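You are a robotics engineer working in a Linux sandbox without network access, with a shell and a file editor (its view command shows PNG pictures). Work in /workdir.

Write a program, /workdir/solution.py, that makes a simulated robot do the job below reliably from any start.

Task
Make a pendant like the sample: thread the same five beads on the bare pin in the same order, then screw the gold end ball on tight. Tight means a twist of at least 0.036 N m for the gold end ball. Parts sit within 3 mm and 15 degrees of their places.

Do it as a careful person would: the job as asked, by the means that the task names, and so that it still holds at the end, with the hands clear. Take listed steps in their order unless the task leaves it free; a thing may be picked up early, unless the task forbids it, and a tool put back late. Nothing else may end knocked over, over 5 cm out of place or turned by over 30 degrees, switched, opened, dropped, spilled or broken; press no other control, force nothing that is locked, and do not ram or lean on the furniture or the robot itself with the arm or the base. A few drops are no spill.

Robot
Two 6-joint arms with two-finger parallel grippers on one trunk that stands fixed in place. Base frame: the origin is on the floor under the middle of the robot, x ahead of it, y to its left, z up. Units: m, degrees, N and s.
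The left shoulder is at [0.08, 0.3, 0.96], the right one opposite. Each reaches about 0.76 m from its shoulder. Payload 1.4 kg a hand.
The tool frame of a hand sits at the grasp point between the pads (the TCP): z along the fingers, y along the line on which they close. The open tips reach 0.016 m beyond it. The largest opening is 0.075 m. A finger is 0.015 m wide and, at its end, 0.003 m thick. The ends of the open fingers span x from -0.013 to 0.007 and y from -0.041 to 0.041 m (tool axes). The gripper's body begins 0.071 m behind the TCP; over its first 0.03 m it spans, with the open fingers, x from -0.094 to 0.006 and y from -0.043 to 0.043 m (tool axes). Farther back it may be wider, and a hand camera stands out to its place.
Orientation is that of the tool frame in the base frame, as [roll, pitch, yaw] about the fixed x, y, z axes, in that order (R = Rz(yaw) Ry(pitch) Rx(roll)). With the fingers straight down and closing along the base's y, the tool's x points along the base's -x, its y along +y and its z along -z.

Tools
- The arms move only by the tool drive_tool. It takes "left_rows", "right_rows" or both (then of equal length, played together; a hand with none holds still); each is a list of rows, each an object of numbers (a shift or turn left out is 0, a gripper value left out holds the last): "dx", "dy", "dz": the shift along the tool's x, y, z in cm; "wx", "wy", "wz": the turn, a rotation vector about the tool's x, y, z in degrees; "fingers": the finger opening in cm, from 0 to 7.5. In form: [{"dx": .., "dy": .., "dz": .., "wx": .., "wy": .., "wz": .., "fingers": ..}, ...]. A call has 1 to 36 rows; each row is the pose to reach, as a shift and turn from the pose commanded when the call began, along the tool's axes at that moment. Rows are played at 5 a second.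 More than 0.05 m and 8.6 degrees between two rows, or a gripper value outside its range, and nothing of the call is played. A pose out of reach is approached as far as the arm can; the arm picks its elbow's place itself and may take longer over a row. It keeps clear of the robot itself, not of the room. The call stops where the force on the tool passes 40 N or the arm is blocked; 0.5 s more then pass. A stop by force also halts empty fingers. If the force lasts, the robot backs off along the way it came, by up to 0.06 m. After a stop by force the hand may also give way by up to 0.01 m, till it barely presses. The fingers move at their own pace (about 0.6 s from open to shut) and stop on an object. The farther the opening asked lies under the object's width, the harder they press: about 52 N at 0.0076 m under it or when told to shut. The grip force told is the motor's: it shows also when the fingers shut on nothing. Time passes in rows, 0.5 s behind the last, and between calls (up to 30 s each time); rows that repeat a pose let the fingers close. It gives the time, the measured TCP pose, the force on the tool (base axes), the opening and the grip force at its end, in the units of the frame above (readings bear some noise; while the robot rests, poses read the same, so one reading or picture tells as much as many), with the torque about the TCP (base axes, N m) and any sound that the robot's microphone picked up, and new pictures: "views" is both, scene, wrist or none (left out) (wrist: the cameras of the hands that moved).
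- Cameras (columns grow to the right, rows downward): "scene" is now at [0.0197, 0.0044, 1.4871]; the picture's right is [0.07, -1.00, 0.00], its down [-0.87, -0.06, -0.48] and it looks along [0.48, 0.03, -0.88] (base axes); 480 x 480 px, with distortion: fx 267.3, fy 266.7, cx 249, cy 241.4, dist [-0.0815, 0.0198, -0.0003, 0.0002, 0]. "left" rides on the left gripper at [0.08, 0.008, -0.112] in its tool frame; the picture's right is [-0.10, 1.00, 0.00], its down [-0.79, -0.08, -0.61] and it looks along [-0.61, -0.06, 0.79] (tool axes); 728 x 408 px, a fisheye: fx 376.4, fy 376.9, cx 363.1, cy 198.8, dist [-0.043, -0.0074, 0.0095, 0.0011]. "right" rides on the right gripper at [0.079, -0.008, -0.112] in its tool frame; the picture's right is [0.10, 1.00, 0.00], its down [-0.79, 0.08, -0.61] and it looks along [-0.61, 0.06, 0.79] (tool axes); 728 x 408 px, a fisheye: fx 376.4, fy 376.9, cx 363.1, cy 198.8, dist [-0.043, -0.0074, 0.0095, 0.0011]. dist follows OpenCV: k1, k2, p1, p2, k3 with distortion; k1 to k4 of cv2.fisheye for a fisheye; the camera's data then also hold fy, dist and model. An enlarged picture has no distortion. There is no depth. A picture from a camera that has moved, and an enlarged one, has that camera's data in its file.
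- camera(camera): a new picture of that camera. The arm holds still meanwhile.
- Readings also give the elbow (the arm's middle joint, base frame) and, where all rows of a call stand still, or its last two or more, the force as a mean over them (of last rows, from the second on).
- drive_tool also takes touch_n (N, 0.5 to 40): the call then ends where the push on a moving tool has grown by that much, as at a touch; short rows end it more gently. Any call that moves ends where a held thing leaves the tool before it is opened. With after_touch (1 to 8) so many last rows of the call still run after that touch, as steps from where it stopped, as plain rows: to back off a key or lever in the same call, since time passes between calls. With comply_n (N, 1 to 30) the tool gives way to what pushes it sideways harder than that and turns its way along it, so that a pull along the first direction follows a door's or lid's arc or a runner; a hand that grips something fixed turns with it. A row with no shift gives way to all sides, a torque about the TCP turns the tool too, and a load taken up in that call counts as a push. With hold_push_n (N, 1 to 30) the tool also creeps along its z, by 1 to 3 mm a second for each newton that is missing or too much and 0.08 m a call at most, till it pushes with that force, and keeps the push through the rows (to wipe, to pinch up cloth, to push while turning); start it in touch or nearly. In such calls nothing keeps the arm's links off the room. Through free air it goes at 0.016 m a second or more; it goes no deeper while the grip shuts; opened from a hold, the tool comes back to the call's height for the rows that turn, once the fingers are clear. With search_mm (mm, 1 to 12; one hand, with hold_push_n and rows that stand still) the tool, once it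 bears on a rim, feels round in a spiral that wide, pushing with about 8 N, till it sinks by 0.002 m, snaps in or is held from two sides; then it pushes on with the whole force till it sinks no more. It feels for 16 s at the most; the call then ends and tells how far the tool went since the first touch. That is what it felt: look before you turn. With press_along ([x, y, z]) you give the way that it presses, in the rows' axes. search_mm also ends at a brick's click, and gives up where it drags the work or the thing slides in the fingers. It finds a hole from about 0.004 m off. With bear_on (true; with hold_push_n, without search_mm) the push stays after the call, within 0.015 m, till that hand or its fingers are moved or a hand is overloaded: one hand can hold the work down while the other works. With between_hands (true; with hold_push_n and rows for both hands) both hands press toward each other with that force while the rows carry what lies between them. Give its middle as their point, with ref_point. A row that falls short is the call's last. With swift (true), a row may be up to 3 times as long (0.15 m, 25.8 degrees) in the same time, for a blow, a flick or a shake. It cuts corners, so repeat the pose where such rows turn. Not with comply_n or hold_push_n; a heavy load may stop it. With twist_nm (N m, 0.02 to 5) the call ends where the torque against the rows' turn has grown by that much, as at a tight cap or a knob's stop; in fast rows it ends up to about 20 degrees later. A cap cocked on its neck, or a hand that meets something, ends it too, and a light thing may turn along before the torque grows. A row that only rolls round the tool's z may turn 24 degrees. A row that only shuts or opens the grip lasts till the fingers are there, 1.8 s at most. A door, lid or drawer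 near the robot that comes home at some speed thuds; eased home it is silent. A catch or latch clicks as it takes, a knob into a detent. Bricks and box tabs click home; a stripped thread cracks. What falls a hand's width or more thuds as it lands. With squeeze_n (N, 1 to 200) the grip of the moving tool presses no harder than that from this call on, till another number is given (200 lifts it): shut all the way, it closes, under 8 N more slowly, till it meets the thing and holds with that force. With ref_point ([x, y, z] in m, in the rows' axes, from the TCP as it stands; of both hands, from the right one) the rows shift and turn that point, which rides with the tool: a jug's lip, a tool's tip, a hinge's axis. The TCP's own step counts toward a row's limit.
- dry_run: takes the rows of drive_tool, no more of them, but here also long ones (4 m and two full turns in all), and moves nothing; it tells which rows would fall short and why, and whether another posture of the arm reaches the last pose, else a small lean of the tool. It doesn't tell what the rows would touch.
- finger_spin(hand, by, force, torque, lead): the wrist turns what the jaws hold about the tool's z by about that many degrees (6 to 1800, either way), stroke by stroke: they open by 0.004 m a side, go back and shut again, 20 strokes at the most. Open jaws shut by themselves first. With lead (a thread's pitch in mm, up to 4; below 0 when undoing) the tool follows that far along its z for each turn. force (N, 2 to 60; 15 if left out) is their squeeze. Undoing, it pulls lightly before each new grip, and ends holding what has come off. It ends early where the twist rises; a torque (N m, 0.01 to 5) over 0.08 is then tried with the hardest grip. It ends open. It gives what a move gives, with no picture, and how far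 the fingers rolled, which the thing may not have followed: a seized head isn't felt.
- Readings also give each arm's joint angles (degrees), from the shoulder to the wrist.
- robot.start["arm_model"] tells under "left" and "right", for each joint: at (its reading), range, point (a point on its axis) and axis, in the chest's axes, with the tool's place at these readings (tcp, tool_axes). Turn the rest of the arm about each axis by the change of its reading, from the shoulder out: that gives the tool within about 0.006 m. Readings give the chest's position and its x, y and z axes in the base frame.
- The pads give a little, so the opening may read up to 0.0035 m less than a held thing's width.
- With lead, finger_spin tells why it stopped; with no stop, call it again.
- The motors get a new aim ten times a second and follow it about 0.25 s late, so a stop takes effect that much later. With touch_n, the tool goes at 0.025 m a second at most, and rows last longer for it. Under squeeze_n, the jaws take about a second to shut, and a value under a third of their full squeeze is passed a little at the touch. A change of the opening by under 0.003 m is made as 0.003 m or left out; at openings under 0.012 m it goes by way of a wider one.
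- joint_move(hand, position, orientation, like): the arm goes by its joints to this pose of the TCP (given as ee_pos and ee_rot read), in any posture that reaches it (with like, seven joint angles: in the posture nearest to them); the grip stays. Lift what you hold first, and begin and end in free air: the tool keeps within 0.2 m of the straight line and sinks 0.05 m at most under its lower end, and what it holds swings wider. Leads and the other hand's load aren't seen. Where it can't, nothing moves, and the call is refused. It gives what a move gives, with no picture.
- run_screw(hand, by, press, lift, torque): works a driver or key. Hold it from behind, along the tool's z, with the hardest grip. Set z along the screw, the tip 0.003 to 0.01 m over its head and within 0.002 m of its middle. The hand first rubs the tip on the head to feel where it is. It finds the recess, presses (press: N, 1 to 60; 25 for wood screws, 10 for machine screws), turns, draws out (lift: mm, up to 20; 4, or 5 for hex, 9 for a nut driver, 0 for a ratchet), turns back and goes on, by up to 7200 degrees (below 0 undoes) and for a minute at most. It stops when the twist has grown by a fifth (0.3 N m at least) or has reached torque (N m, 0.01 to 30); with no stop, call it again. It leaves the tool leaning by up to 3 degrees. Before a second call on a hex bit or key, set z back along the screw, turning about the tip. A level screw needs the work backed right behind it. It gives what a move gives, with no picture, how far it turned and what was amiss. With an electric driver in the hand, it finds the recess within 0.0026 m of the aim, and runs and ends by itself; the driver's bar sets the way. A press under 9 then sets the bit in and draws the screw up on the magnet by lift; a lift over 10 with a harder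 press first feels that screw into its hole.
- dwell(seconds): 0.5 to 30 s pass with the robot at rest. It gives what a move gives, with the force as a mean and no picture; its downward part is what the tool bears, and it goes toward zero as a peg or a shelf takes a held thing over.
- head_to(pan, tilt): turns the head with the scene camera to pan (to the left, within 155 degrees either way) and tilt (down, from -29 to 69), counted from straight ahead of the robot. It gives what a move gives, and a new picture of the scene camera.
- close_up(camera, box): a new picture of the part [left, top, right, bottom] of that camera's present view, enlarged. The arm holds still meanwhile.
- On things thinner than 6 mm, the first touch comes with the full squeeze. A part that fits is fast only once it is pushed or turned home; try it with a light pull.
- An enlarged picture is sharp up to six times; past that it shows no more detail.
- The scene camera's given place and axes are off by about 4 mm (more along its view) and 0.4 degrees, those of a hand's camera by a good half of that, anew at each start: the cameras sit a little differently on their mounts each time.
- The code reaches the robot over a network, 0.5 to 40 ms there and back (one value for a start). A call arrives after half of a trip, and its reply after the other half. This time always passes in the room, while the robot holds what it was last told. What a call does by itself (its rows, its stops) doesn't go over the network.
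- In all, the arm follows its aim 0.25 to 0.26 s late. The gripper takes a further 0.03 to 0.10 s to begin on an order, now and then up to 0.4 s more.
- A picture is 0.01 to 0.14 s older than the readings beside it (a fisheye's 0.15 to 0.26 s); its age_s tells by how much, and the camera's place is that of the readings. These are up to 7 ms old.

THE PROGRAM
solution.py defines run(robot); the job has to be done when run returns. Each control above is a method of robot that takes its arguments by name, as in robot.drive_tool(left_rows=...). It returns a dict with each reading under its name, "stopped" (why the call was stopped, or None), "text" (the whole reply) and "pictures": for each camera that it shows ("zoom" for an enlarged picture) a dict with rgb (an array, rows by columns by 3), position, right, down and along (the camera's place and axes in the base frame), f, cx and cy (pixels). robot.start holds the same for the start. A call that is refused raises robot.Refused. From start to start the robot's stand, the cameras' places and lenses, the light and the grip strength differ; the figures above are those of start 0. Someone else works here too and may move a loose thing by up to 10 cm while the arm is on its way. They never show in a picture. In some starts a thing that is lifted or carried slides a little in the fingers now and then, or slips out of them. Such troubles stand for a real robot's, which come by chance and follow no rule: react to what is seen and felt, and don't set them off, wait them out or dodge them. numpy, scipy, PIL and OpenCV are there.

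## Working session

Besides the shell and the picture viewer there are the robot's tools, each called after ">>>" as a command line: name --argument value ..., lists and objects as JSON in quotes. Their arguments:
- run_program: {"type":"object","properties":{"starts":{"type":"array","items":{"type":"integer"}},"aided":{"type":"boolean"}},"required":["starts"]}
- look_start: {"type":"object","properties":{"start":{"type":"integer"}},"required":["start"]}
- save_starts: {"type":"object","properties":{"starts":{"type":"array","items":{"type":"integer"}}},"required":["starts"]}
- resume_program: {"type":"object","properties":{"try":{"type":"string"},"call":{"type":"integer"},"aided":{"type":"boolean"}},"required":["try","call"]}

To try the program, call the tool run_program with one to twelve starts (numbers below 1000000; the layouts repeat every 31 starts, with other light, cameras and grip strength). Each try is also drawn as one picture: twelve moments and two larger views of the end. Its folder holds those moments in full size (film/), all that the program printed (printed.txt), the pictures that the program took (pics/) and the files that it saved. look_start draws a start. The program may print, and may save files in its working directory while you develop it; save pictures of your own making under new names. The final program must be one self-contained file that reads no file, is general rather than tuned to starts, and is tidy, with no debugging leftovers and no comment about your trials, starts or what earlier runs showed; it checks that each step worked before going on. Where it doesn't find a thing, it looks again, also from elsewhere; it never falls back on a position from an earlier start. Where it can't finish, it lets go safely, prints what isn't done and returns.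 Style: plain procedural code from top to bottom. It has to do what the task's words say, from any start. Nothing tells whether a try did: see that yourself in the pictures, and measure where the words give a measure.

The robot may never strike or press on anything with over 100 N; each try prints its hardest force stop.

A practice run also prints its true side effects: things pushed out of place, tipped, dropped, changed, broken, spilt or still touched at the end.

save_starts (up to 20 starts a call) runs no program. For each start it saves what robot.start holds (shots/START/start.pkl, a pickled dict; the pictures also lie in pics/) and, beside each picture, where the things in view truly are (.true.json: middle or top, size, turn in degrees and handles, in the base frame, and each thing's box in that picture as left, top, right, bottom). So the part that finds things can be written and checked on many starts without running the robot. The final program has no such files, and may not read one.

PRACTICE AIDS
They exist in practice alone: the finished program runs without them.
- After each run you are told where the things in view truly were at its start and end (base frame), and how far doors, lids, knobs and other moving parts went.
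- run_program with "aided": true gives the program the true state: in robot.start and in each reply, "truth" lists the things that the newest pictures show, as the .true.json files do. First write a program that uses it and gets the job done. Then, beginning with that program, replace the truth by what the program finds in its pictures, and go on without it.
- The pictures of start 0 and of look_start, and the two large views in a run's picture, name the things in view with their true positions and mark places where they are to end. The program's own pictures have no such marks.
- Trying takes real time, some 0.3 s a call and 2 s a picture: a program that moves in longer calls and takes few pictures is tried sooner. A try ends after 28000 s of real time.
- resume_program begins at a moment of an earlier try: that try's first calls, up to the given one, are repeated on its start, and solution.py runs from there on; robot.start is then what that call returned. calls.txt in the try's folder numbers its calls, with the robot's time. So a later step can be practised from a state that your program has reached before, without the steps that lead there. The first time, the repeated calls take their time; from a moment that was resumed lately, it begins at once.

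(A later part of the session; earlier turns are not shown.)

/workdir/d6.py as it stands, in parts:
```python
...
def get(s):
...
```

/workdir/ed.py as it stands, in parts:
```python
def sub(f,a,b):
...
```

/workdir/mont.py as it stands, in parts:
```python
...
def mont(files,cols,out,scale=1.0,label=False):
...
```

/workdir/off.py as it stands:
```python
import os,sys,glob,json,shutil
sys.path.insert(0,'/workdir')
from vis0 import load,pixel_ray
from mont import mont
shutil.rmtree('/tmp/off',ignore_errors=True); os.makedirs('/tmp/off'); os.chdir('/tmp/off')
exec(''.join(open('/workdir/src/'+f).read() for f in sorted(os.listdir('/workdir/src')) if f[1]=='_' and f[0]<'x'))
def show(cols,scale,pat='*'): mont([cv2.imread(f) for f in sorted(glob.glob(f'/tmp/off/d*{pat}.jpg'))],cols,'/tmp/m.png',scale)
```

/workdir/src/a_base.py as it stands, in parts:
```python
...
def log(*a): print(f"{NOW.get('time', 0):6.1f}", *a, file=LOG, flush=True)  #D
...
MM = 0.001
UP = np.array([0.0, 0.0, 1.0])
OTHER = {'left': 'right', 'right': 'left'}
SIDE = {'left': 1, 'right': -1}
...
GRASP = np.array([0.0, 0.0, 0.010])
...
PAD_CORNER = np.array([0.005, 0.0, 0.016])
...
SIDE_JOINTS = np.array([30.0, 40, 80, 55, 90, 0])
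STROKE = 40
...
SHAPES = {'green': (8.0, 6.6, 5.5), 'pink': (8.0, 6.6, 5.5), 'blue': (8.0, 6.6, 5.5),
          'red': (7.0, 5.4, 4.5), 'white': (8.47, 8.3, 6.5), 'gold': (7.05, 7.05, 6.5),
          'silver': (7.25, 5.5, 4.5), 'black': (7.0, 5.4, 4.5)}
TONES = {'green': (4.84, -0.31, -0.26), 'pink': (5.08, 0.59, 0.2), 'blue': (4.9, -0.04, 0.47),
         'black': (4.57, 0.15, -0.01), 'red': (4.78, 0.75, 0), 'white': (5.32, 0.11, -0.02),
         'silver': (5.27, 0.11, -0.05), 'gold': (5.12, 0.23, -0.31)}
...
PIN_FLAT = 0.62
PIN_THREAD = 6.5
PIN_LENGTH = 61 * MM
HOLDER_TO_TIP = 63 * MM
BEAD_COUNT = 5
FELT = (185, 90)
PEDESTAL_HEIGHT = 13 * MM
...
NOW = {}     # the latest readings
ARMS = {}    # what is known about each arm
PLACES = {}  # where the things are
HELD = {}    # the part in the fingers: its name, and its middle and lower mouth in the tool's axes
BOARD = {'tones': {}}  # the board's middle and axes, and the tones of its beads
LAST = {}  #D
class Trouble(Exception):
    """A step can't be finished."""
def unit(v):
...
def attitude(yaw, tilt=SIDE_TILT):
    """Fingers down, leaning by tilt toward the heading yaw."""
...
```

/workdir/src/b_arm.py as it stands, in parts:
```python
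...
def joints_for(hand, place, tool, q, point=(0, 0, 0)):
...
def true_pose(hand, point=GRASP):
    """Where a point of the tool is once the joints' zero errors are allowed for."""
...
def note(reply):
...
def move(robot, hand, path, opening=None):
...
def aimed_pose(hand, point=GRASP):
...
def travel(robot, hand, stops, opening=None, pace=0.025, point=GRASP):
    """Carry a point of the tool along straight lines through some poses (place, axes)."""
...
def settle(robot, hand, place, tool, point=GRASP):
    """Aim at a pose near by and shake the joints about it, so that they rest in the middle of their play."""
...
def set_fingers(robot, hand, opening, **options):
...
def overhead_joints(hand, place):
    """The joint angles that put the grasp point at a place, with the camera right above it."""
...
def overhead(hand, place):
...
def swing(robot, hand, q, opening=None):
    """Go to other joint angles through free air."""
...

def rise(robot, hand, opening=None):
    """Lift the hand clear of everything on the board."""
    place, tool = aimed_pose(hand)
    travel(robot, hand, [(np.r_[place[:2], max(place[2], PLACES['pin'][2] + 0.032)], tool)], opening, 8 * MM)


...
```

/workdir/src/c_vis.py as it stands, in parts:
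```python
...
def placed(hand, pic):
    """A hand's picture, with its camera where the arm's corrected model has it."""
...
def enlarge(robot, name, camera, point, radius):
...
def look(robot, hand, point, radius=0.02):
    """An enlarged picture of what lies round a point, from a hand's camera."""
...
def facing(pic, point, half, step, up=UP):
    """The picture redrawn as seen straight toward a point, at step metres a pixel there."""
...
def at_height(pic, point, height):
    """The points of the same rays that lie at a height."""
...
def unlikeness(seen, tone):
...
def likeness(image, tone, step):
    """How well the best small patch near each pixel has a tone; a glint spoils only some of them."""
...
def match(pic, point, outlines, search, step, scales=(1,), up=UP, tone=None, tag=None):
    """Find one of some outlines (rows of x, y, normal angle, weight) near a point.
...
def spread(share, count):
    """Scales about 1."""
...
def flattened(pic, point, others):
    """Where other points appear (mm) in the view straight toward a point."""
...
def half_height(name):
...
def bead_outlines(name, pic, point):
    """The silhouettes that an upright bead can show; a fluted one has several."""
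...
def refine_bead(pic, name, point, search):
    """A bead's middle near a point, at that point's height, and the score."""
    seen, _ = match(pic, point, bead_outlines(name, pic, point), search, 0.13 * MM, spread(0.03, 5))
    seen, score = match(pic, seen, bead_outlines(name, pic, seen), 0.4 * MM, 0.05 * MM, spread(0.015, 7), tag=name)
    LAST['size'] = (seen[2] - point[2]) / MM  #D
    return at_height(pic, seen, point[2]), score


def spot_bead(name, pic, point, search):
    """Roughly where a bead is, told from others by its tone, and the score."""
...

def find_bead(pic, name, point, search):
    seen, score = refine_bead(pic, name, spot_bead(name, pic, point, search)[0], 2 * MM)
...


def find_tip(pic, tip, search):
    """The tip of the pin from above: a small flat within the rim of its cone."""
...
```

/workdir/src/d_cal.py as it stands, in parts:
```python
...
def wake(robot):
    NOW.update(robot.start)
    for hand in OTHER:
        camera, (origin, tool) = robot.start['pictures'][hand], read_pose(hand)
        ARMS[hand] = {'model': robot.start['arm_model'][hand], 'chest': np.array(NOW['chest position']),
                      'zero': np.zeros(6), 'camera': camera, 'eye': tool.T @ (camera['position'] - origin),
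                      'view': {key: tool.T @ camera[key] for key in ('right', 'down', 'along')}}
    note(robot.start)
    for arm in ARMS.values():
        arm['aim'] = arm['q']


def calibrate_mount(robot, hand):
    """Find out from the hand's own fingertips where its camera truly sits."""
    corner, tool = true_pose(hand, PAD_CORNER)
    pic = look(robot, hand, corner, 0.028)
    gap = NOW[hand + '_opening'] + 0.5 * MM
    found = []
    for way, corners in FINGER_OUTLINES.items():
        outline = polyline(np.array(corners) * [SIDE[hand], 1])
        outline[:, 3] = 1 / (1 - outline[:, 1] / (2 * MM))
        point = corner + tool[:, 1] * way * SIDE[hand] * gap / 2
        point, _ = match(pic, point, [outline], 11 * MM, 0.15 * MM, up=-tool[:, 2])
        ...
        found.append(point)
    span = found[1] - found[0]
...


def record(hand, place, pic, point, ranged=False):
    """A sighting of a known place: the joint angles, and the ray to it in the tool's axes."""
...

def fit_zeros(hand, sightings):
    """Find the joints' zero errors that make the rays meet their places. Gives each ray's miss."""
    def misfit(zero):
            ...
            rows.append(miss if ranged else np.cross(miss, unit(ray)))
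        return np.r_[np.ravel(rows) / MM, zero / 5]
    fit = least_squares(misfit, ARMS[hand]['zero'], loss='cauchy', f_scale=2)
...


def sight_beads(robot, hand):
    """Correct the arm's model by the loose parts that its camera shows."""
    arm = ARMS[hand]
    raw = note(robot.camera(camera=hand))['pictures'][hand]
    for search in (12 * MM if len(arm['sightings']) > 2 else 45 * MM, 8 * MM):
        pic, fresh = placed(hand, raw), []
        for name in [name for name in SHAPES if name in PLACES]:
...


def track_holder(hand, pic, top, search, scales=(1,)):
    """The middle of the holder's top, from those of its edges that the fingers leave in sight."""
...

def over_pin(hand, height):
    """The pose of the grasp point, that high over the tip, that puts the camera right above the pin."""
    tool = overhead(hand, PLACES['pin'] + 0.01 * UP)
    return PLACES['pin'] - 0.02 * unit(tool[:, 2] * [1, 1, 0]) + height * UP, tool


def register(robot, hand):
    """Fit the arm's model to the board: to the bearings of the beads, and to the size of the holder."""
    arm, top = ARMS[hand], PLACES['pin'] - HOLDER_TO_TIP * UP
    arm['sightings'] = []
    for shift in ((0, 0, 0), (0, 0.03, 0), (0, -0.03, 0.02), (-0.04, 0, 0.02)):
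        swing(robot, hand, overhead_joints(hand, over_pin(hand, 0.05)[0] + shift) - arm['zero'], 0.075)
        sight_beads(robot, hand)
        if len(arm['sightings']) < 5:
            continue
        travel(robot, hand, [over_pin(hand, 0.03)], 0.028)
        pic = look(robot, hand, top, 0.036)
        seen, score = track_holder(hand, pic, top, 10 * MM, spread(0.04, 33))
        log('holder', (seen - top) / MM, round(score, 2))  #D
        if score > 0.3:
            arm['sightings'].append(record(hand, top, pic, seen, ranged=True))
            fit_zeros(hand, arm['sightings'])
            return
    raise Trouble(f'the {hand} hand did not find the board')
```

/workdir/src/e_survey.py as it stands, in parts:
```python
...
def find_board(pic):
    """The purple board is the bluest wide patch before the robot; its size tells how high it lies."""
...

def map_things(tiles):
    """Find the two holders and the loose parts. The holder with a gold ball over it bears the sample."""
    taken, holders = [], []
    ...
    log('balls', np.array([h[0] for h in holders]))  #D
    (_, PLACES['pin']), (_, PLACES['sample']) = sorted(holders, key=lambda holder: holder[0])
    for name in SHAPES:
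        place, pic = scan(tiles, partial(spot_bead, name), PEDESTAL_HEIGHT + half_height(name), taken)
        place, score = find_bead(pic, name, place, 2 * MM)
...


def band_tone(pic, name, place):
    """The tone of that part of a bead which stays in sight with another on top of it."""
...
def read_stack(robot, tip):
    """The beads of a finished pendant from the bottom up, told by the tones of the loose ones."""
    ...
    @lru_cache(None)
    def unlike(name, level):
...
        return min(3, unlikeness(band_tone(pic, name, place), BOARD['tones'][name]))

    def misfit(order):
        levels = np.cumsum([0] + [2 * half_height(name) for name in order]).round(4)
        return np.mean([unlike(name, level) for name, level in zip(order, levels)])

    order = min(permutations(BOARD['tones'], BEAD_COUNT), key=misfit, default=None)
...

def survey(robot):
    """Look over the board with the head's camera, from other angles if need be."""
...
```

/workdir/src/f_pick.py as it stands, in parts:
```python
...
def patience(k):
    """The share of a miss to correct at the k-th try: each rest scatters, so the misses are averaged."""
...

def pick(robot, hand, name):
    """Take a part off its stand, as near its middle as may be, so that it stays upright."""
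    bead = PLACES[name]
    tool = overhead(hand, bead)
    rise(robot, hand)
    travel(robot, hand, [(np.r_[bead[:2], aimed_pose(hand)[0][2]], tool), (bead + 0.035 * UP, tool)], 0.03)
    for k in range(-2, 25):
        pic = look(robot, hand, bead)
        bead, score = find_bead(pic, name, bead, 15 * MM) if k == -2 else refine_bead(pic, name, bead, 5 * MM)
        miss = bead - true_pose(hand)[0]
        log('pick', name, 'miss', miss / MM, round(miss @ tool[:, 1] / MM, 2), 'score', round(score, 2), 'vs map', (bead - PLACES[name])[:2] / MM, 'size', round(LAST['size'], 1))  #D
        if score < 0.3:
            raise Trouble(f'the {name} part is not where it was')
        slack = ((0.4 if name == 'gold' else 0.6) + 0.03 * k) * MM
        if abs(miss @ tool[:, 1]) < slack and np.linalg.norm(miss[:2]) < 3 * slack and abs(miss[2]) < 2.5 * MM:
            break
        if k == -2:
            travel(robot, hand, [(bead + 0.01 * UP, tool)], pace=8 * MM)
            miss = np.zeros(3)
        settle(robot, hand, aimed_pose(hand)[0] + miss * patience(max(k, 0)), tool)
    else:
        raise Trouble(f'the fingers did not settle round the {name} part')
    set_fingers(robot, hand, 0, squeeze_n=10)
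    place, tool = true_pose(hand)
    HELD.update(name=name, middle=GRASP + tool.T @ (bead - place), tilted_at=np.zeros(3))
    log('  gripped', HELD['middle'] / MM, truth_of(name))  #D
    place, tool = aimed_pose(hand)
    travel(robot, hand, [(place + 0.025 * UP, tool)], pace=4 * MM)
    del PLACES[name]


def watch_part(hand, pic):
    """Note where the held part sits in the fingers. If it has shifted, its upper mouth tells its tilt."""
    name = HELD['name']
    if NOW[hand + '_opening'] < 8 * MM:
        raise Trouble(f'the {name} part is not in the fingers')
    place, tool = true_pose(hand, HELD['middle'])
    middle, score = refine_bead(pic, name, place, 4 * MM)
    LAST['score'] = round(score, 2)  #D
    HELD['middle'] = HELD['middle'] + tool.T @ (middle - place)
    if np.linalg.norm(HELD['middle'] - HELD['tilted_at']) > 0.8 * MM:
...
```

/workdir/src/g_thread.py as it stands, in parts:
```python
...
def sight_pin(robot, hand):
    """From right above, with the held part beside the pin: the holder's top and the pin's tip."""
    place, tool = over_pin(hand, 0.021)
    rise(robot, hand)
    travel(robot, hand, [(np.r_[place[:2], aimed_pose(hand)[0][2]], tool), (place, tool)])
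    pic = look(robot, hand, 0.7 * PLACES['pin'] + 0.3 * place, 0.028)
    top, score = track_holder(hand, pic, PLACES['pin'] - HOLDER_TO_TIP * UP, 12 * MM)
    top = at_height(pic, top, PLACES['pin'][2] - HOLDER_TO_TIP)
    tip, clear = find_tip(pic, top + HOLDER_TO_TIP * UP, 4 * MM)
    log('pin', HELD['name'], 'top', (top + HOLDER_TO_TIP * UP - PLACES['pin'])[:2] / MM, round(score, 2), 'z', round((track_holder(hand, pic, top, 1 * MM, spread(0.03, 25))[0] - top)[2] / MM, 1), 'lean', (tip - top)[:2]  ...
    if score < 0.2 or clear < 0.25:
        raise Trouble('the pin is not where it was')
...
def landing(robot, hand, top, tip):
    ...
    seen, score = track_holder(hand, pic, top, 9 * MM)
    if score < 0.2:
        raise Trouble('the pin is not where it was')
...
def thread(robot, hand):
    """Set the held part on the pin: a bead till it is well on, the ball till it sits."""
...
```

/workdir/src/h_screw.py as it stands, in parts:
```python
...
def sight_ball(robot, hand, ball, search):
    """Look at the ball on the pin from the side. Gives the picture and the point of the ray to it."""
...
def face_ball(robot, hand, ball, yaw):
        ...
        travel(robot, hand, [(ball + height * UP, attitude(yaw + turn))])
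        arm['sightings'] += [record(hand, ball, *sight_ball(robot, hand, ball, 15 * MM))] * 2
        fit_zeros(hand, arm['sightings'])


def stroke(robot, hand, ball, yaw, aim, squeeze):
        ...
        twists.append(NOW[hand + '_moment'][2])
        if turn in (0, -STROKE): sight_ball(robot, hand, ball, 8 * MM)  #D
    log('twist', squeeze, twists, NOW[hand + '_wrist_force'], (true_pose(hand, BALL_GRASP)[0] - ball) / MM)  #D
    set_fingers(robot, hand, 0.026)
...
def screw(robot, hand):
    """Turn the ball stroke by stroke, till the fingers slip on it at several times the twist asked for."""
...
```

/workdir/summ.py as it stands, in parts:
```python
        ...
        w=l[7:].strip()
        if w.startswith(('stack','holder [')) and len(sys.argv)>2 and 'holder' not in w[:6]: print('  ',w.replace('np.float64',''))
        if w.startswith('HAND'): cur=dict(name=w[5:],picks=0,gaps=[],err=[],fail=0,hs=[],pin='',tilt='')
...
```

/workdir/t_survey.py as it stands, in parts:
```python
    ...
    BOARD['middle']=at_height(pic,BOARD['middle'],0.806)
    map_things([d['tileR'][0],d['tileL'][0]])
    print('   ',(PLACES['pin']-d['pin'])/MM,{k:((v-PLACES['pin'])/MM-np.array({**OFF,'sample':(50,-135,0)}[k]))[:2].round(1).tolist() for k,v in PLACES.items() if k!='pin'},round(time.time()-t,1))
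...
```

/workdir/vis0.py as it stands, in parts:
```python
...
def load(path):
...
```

View /tmp/m.png

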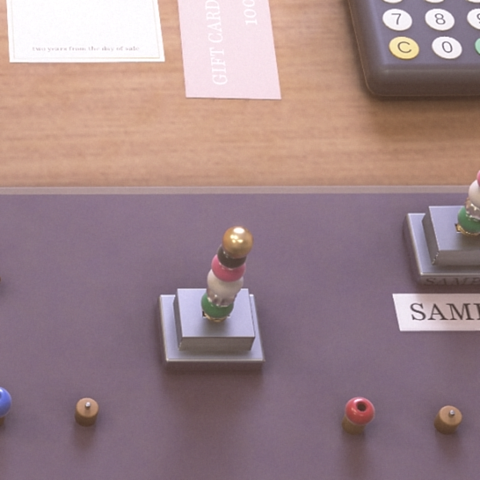

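```bash
cd /workdir; cat >> off.py <<'EOF'
def zoom(f):
    d=json.load(open(f[:-3]+'json')); d={k:(np.array(v) if isinstance(v,list) else v) for k,v in d.items()}; d['rgb']=cv2.imread(f)[:,:,::-1]; return d
EOF
cat > t_fin.py <<'EOF'
exec(open('/workdir/off.py').read())
ims=[]
for s in (3,6):
    run=f'/workdir/runs/035_start{s}'
    A,PL,B,L,k=pickle.load(open(run+'/placed.pkl','rb')); BOARD.update(B)
    z=sorted(glob.glob(run+'/pics/*zoom.png')); sc=[f for f in z if zoom(f)['position'][2]>1.3]
    print([f[-12:-9] for f in sc],[zoom(f)['position'].tolist() for f in sc[-2:]],[zoom(f)['along'].tolist() for f in sc[-2:]])
    for f,tip in ((sc[-2],PL['sample']),(sc[-1],PL['pin'])):
        pic=zoom(f); level=0; out=[]
        for n in ('green','silver','white','pink','black'):
            out.append(band_tone(pic,n,tip+(level-PIN_LENGTH+half_height(n))*UP)-B['tones'][n]); level+=2*half_height(n)
        print(np.array(out).T)
        im=facing(pic,tip-0.03*UP,0.035,0.2*MM).astype(np.uint8)[:,:,::-1].copy()
        for h in np.arange(0,0.062,0.01): cv2.circle(im,tuple((flattened(pic,tip-0.03*UP,tip-h*UP)/0.2+175).astype(int)),2,(0,255,255),-1)
        ims.append(im)
mont(ims,4,'/tmp/m.png')
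EOF
python3 t_fin.py
```

```text
['010', '011', '012', '013', '540'] [[0.0258, -0.0002, 1.4933], [0.0257, -0.0002, 1.4933]] [[0.5589, -0.0011, -0.8292], [0.5589, -0.0011, -0.8292]]
[[-0.03  0.06  0.02  0.01  0.05]
 [ 0.02 -0.02 -0.   -0.01  0.01]
 [-0.01 -0.03 -0.01 -0.03 -0.02]]
[[-0.17 -0.21 -0.22 -0.18 -0.07]
 [ 0.13 -0.01  0.01 -0.06  0.04]
 [ 0.02 -0.03 -0.   -0.06 -0.03]]
['010', '011', '012', '013', '583'] [[0.0256, -0.0001, 1.4933], [0.0256, -0.0001, 1.4933]] [[0.5579, -0.0009, -0.8299], [0.5579, -0.0009, -0.8299]]
[[-0.04  0.09  0.02 -0.01  0.03]
 [ 0.05 -0.02  0.   -0.02  0.02]
 [-0.01 -0.04 -0.02 -0.04 -0.02]]
[[-0.16 -0.12 -0.18 -0.17 -0.08]
 [ 0.13 -0.02  0.02 -0.03  0.03]
 [ 0.02 -0.02 -0.02 -0.05 -0.04]]
```

View /tmp/m.png

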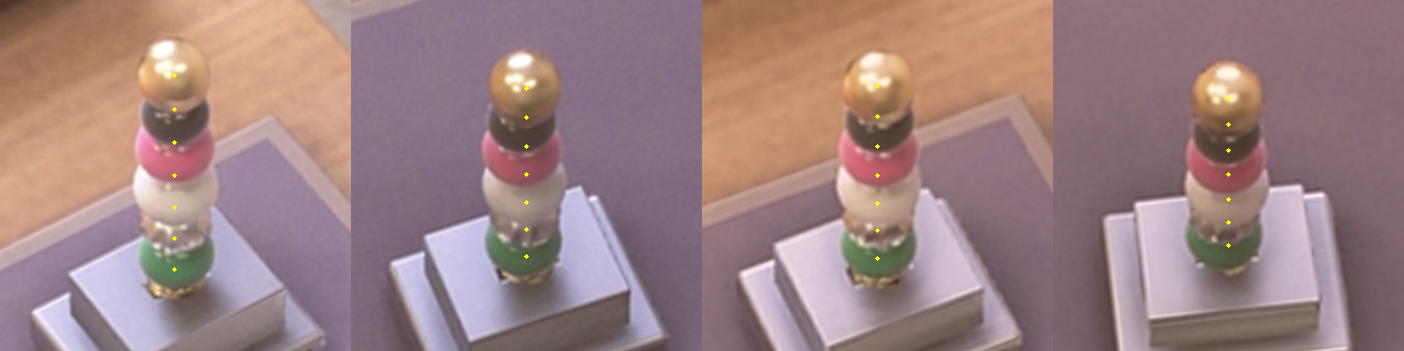

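```bash
cd /workdir; cp -r src src_v4; python3 - <<'EOF'
from ed import sub
sub('a_base.py',"'gold': (7.05, 7.05, 6.5)","'gold': (7.0, 7.0, 6.5)")
sub('a_base.py',"PIN_THREAD = 6.5\n","")
sub('a_base.py',"BEAD_COUNT = 5\n","BALL_SEAT = 2 * MM\nCRUISE = 32 * MM\nBEAD_COUNT = 5\n")
# arm
s=open('src/b_arm.py').read()
a=s.index('def rise(')
s=s[:a]+'''def glide(robot, hand, places, opening=None):
    """Carry the grasp point through some places, with the camera above it all the way."""
    points = [aimed_pose(hand)[0]]
    for place in places:
        points += list(np.linspace(points[-1], place, 2 + int(np.linalg.norm(place - points[-1]) / 0.02))[1:])
    move(robot, hand, [overhead_joints(hand, point) - ARMS[hand]['zero'] for point in points + points[-1:]], opening)


def above(place):
    """The point over a place at which the fingers clear everything on the board."""
    return np.r_[place[:2], max(place[2], PLACES['pin'][2] + CRUISE)]


def rise(robot, hand):
    place, tool = aimed_pose(hand)
    travel(robot, hand, [(above(place), tool)], pace=8 * MM)


def park(robot, hand):
    """Take the hand out to its side, where it hides nothing from the head."""
    if not ARMS[hand]['parked']:
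        if 'pin' in PLACES:
            rise(robot, hand)
        swing(robot, hand, overhead_joints(hand, ARMS[hand]['chest'] + [0.33, 0.36 * SIDE[hand], 0.01]))
        ARMS[hand]['parked'] = True
'''
open('src/b_arm.py','w').write(s)
# vision: beads are given where their size puts them
sub('c_vis.py','''    """A bead's middle near a point, at that point's height, and the score."""
    seen, _ = match(pic, point, bead_outlines(name, pic, point), search, 0.13 * MM, spread(0.03, 5))
    seen, score = match(pic, seen, bead_outlines(name, pic, seen), 0.4 * MM, 0.05 * MM, spread(0.015, 7), tag=name)
    LAST['size'] = (seen[2] - point[2]) / MM  #D
    return at_height(pic, seen, point[2]), score
''','''    """A bead's middle near a point, as far away as its size tells, and the score."""
    seen, _ = match(pic, point, bead_outlines(name, pic, point), search, 0.13 * MM, spread(0.03, 5))
    return match(pic, seen, bead_outlines(name, pic, seen), 0.4 * MM, 0.05 * MM, spread(0.015, 7), tag=name)
''')
sub('c_vis.py','''def find_bead(pic, name, point, search):
    seen, score = refine_bead(pic, name, spot_bead(name, pic, point, search)[0], 2 * MM)
    return seen, score * min(1, 2 * likeness(facing(pic, seen, 5 * MM, 0.5 * MM), TONES[name], 0.5 * MM)[10, 10])
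''','''def find_bead(pic, name, point, search):
    """A bead's middle, at the height of the point near which it is sought, and the score."""
    seen, score = refine_bead(pic, name, spot_bead(name, pic, point, search)[0], 2 * MM)
    alike = likeness(facing(pic, seen, 5 * MM, 0.5 * MM), TONES[name], 0.5 * MM)[10, 10]
    return at_height(pic, seen, point[2]), score * min(1, 2 * alike)
''')
sub('d_cal.py',"'zero': np.zeros(6), 'camera': camera, 'eye'","'zero': np.zeros(6), 'sightings': [], 'parked': False,\n                      'camera': camera, 'eye'")
sub('d_cal.py','def fit_zeros(hand, sightings):','def fit_zeros(hand, sightings, expected=0, leeway=5):')
sub('d_cal.py','zero / 5]','(zero - expected) / leeway]')
s=open('src/d_cal.py').read()
a=s.index('def over_pin(')
s=s[:a]+'''def over_pin(hand, height):
    """The place of the grasp point, that high over the tip, that puts the camera right above the pin."""
    return PLACES['pin'] - 0.02 * unit(overhead(hand, PLACES['pin'])[:, 2] * [1, 1, 0]) + height * UP


def register(robot, hand):
    """Fit the arm's model to the board: to the bearings of the beads, and to the size of the holder."""
    arm, top = ARMS[hand], PLACES['pin'] - HOLDER_TO_TIP * UP
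    for shift in ((0, 0, 0), (0, 0.03, 0), (0, -0.03, 0.02), (-0.04, 0, 0.02)):
        swing(robot, hand, overhead_joints(hand, over_pin(hand, 0.05) + shift) - arm['zero'], 0.075)
        sight_beads(robot, hand)
        if len(arm['sightings']) < 4:
            continue
        glide(robot, hand, [over_pin(hand, CRUISE)], 0.03)
        pic = look(robot, hand, top, 0.036)
        seen, score = track_holder(hand, pic, top, 10 * MM, spread(0.04, 33))
        log('holder', (seen - top) / MM, round(score, 2))  #D
        if score > 0.4:
            fit_zeros(hand, arm['sightings'] + [record(hand, top, pic, seen, ranged=True)])
            return
    arm.update(sightings=[], zero=np.zeros(6))
    raise Trouble(f'the {hand} hand did not find the board')
'''
s=s.replace('''    corner, tool = true_pose(hand, PAD_CORNER)
    pic = look''','''    corner, tool = true_pose(hand, PAD_CORNER)
    pic = look''')
open('src/d_cal.py','w').write(s)
# survey
sub('e_survey.py','''def map_things(tiles):
    """Find the two holders and the loose parts. The holder with a gold ball over it bears the sample."""''','''def map_things(tiles, loose):
    """Find the two holders and the loose parts. At first, the holder with a gold ball over it bears the sample."""''')
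sub('e_survey.py','''    (_, PLACES['pin']), (_, PLACES['sample']) = sorted(holders, key=lambda holder: holder[0])
    for name in SHAPES:
''','''    (_, pin), (_, sample) = sorted(holders, key=lambda holder: holder[0])
    if (sample - pin) @ BOARD.setdefault('toward sample', sample - pin) < 0:
        pin, sample = sample, pin
    PLACES.clear()
    PLACES.update(pin=pin, sample=sample)
    for name in loose:
''')
sub('e_survey.py','''    def unlike(name, level):
        place = tip + (level - PIN_LENGTH + half_height(name)) * UP
        return min(3, unlikeness(band_tone(pic, name, place), BOARD['tones'][name]))

    def misfit(order):
        levels = np.cumsum([0] + [2 * half_height(name) for name in order]).round(4)
        return np.mean([unlike(name, level) for name, level in zip(order, levels)])
''','''    def difference(name, level):
        return band_tone(pic, name, tip + (level - PIN_LENGTH + half_height(name)) * UP) - BOARD['tones'][name]

    def misfit(order):
        levels = np.cumsum([0] + [2 * half_height(name) for name in order]).round(4)
        differences = np.array([difference(name, level) for name, level in zip(order, levels)])
        return unlikeness(differences, [np.clip(np.median(differences[:, 0]), -0.2, 0), 0, 0]).clip(0, 3).mean()
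''')
s=open('src/e_survey.py').read()
a=s.index('def survey(')
s=s[:a]+'''def survey(robot, loose, wanted):
    """Look over the board with the head's camera, from other angles till all the wanted parts are seen."""
    for hand in OTHER:
        park(robot, hand)
    for pan, tilt in ((0, 56), (-25, 56), (25, 56), (0, 42)):
        wide = BOARD['view'] = note(robot.head_to(pan=pan, tilt=tilt))['pictures']['scene']
        if not (find_board(wide) and find_board(enlarge(robot, 'scene', wide, BOARD['middle'], 0.25))):
            continue
        half = BOARD['axes'][:, 0] * FELT[0] * MM / 2
        tiles = [enlarge(robot, 'scene', wide, BOARD['middle'] + side * half + 0.02 * UP, 0.135) for side in (-1, 1)]
        if map_things(tiles, loose) and set(wanted) <= set(PLACES):
            return
    raise Trouble('not found on the board: ' + ', '.join(name for name in ['pin', *wanted] if name not in PLACES))
'''
open('src/e_survey.py','w').write(s)
# pick
s=open('src/f_pick.py').read()
a=s.index('def pick('); b=s.index('def watch_part')
s=s[:a]+'''def pick(robot, hand, name):
    """Take a part off its stand, as near its middle as may be, so that it stays upright."""
    bead = PLACES[name]
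    glide(robot, hand, [above(aimed_pose(hand)[0]), above(bead), bead + 0.035 * UP], 0.03)
    bead, score = find_bead(look(robot, hand, bead, 0.03), name, bead, 15 * MM)
    log('first', name, round(score, 2), 'vs map', (bead - PLACES[name])[:2] / MM, truth_of(name))  #D
    if score < 0.3:
        raise Trouble(f'the {name} part is not where it was')
    aim, tool, heights = bead + 0.01 * UP, overhead(hand, bead), [bead[2]]
    travel(robot, hand, [(aim, tool)], pace=8 * MM)
    for k in range(-1, 25):
        settle(robot, hand, aim, tool)
        pic = look(robot, hand, bead)
        seen, score = refine_bead(pic, name, bead, 6 * MM)
        heights.append(seen[2])
        bead = at_height(pic, seen, np.mean(heights))
        miss = bead - true_pose(hand)[0]
        log('pick', name, 'miss', miss / MM, round(miss @ tool[:, 1] / MM, 2), 'score', round(score, 2), 'size', round((seen - PLACES[name])[2] / MM, 1))  #D
        if score < 0.3:
            raise Trouble(f'the {name} part is not where it was')
        slack = ((0.4 if name == 'gold' else 0.6) + 0.03 * k) * MM
        if abs(miss @ tool[:, 1]) < slack and np.linalg.norm(miss[:2]) < 3 * slack and abs(miss[2]) < 2.5 * MM:
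            break
        aim = aim + miss * patience(max(k, 0))
    else:
        raise Trouble(f'the fingers did not settle round the {name} part')
    if set_fingers(robot, hand, 0, squeeze_n=10) < 8 * MM:
        raise Trouble(f'the fingers missed the {name} part')
    place, tool = true_pose(hand)
    HELD.update(name=name, hand=hand, origin=bead, middle=GRASP + tool.T @ (bead - place), tilted_at=np.zeros(3))
    log('  gripped', HELD['middle'] / MM, truth_of(name))  #D
    del PLACES[name]
    place, tool = aimed_pose(hand)
    travel(robot, hand, [(place + 0.025 * UP, tool)], pace=4 * MM)


'''+s[b:]
s=s.replace('''    middle, score = refine_bead(pic, name, place, 4 * MM)
    LAST['score'] = round(score, 2)  #D
''','''    seen, score = refine_bead(pic, name, place, 4 * MM)
    middle = at_height(pic, seen, place[2])
    LAST['score'], LAST['size'] = round(score, 2), (seen - place)[2] / MM  #D
''')
open('src/f_pick.py','w').write(s)
sub('g_thread.py','''    place, tool = over_pin(hand, 0.021)
    rise(robot, hand)
    travel(robot, hand, [(np.r_[place[:2], aimed_pose(hand)[0][2]], tool), (place, tool)])
''','''    place = over_pin(hand, 0.021)
    rise(robot, hand)
    glide(robot, hand, [above(place), place])
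''')
sub('g_thread.py','''12 * MM)
    top = at_height(pic, top, PLACES['pin'][2] - HOLDER_TO_TIP)
''','''12 * MM, spread(0.03, 25))
''')
sub('g_thread.py',"round((track_holder(hand, pic, top, 1 * MM, spread(0.03, 25))[0] - top)[2] / MM, 1)","round((top[2] + HOLDER_TO_TIP - PLACES['pin'][2]) / MM, 1)")
sub('g_thread.py',"    if score < 0.2 or clear < 0.25:","    if score < 0.4 or clear < 0.3:")
sub('g_thread.py',"    if score < 0.2:","    if score < 0.4:")
s=open('src/g_thread.py').read()
s+='''

def release(robot, hand, level):
    """Let the part go, and see that it sits on the pin with its middle that high over the tip."""
    name = HELD['name']
    set_fingers(robot, hand, 0.028)
    HELD.clear()
    rise(robot, hand)
    expected = PLACES['pin'] + level * UP
    seen, score = find_bead(look(robot, hand, expected), name, expected, 8 * MM)
    log('RESULT', name, truth_of(name), round(score, 2), (seen - expected)[:2] / MM)  #D
    if score < 0.25:
        raise Trouble(f'the {name} part did not stay on the pin')
'''
open('src/g_thread.py','w').write(s)
sub('h_screw.py','''    arm = ARMS[hand]
    tool = attitude(yaw)
    swing(robot, hand, joints_for(hand, ball + 0.06 * UP, tool, SIDE_JOINTS, GRASP) - arm['zero'], 0.04)
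''','''    zero, sightings = ARMS[hand]['zero'], []
    swing(robot, hand, joints_for(hand, ball + 0.06 * UP, attitude(yaw), SIDE_JOINTS, GRASP) - zero, 0.04)
''')
sub('h_screw.py','''        arm['sightings'] += [record(hand, ball, *sight_ball(robot, hand, ball, 15 * MM))] * 2
        fit_zeros(hand, arm['sightings'])
''','''        settle(robot, hand, *aimed_pose(hand))
        sightings.append(record(hand, ball, *sight_ball(robot, hand, ball, 15 * MM)))
        fit_zeros(hand, sightings, zero, 1)
''')
sub('h_screw.py',"        if turn in (0, -STROKE): sight_ball(robot, hand, ball, 8 * MM)  #D\n","")
sub('h_screw.py',"+ 0.06:","+ 0.05:")
EOF
cat > src/i_main.py <<'EOF'


# ---------------------------------------------------------------- the job

def prepare(robot):
    wake(robot)
    for hand in OTHER:
        place, tool = true_pose(hand)
        travel(robot, hand, [(place + 0.09 * UP, tool)], 0.034)
        calibrated = calibrate_mount(robot, hand)
        park(robot, hand)
        if not (calibrated or calibrate_mount(robot, hand)):
            raise Trouble(f'the {hand} camera does not show its fingertips')


def read_sample(robot):
    for _ in range(3):
        survey(robot, SHAPES, ['gold'])
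        order = read_stack(robot, PLACES['sample'])
        if order:
            return list(order)
    raise Trouble('the beads of the sample could not be told')


def bring_hand(robot, name):
    """Bring in the hand that holds a part, or else the one that has to stretch least for it."""
    def ease(hand):
        elbows = [overhead_joints(hand, above(place))[2] for place in (PLACES['pin'], PLACES.get(name, PLACES['pin']))]
        return min(elbows) + 0.2 * max(elbows)
    hand = HELD['hand'] if HELD else max(OTHER, key=ease)
    log('HAND', name, hand)  #D
    park(robot, OTHER[hand])
    arm = ARMS[hand]
    if arm['parked']:
        arm['parked'] = False
        if arm['sightings']:
            swing(robot, hand, overhead_joints(hand, over_pin(hand, 0.05)) - arm['zero'])
        else:
            register(robot, hand)
    return hand


def add_part(robot, name, threaded):
    """Put a part on the pin, over those that are threaded. After a mishap, look at the board anew."""
    level = BALL_SEAT if name == 'gold' else 2 * sum(map(half_height, threaded)) + half_height(name) - PIN_LENGTH
    for attempt in range(4):
        try:
            if attempt or name not in PLACES:
                survey(robot, [part for part in SHAPES if part not in threaded + [HELD.get('name')]], [] if HELD else [name])
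            hand = bring_hand(robot, name)
            if not HELD:
                pick(robot, hand, name)
            thread(robot, hand)
            release(robot, hand, level)
            return hand
        except Trouble as trouble:
            print(f'{trouble}; looking again')
            log('TROUBLE', trouble)  #D
            if HELD and NOW[HELD['hand'] + '_opening'] < 8 * MM:
                HELD.clear()
    raise Trouble(f'the {name} part could not be put on the pin')


def let_go(robot):
    """Set a held part down where it came from, and take the hands away."""
    for hand in OTHER:
        try:
            if HELD.get('hand') == hand:
                rise(robot, hand)
                ARMS[hand]['parked'] = False
                swing(robot, hand, overhead_joints(hand, above(HELD['origin'])) - ARMS[hand]['zero'])
                glide(robot, hand, [HELD['origin']])
            set_fingers(robot, hand, 0.03)
            park(robot, hand)
        except (Trouble, robot.Refused) as trouble:
            print(f'the {hand} hand could not be taken away: {trouble}')


def run(robot):
    order, threaded = None, []
    try:
        prepare(robot)
        order = read_sample(robot)
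        LAST['pin'] = true_pin(robot); log('map error', (PLACES['pin'] - LAST['pin']) / MM)  #D
        for name in order:
            add_part(robot, name, threaded)
            threaded.append(name)
        hand = add_part(robot, 'gold', threaded)
        store('placed', hand=hand)  #D
        screw(robot, hand)
        survey(robot, [], [])
        if list(read_stack(robot, PLACES['pin']) or []) != order:
            raise Trouble('the pendant does not look like the sample')
        print('Done:', ', '.join(order), 'and the gold ball, screwed tight.')
    except (Trouble, robot.Refused) as trouble:
        let_go(robot)
        print(f'Not done: {trouble}. Beads of the sample: {order}; on the pin: {threaded}; the ball is not known to be tight.')
EOF
cat > src/x16.py <<'EOF'
def truth_of(name):
    for t in NOW.get('seen truth') or []:
        if name in t['name']: return ((np.array(t['centre'])-LAST['pin'])/MM).round().astype(int).tolist(),t.get('tilt')
def store(name,**k):
    pickle.dump((ARMS,PLACES,BOARD,LAST,k),open(name+'.pkl','wb')); log('STORED',name)
def true_pin(robot):
    T={t['name']:np.array(t['centre']) for t in robot.start.get('truth',[])}
    if 'sample pendant' in T: return np.r_[T['sample pendant'][:2]-[0.05,-0.135],0.896]
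    return np.r_[(PLACES['pin'][:2]/0.025).round()*0.025,0.896]
EOF
sed -i 's/\[a-h\]_/[a-i]_/' mk.sh; ./mk.sh x16.py; sed -i "s/map_things(\[d\['tileR'\]\[0\],d\['tileL'\]\[0\]\])/BOARD.pop('toward sample',0); map_things([d['tileR'][0],d['tileL'][0]],SHAPES)/" t_survey.py; python3 t_survey.py | tail -6 | sed 's/np.float64//g'; sed -i "s/cur\['last'\]=w/cur['size']=nums(w)[-1]/" summ.py
```

```text
 0.42 [('geslwipnba', (0.57)), ('gewislpnba', (0.82)), ('buslwipnba', (0.99))]
 0.46 [('geslwipnba', (0.41)), ('gewislpnba', (0.7)), ('gebuwipnba', (0.88))]
 0.35 [('geslwipnba', (0.45)), ('gewislpnba', (0.84)), ('buslwipnba', (0.93))]
 0.47 [('geslwipnba', (0.37)), ('gewislpnba', (0.71)), ('buslwipnba', (0.76))]
 0.45 [('geslwipnba', (0.44)), ('buslwipnba', (0.89)), ('gewislpnba', (0.89))]
 0.41 [('geslwipnba', (0.42)), ('gewislpnba', (0.82)), ('gebuwipnba', (0.89))]
```

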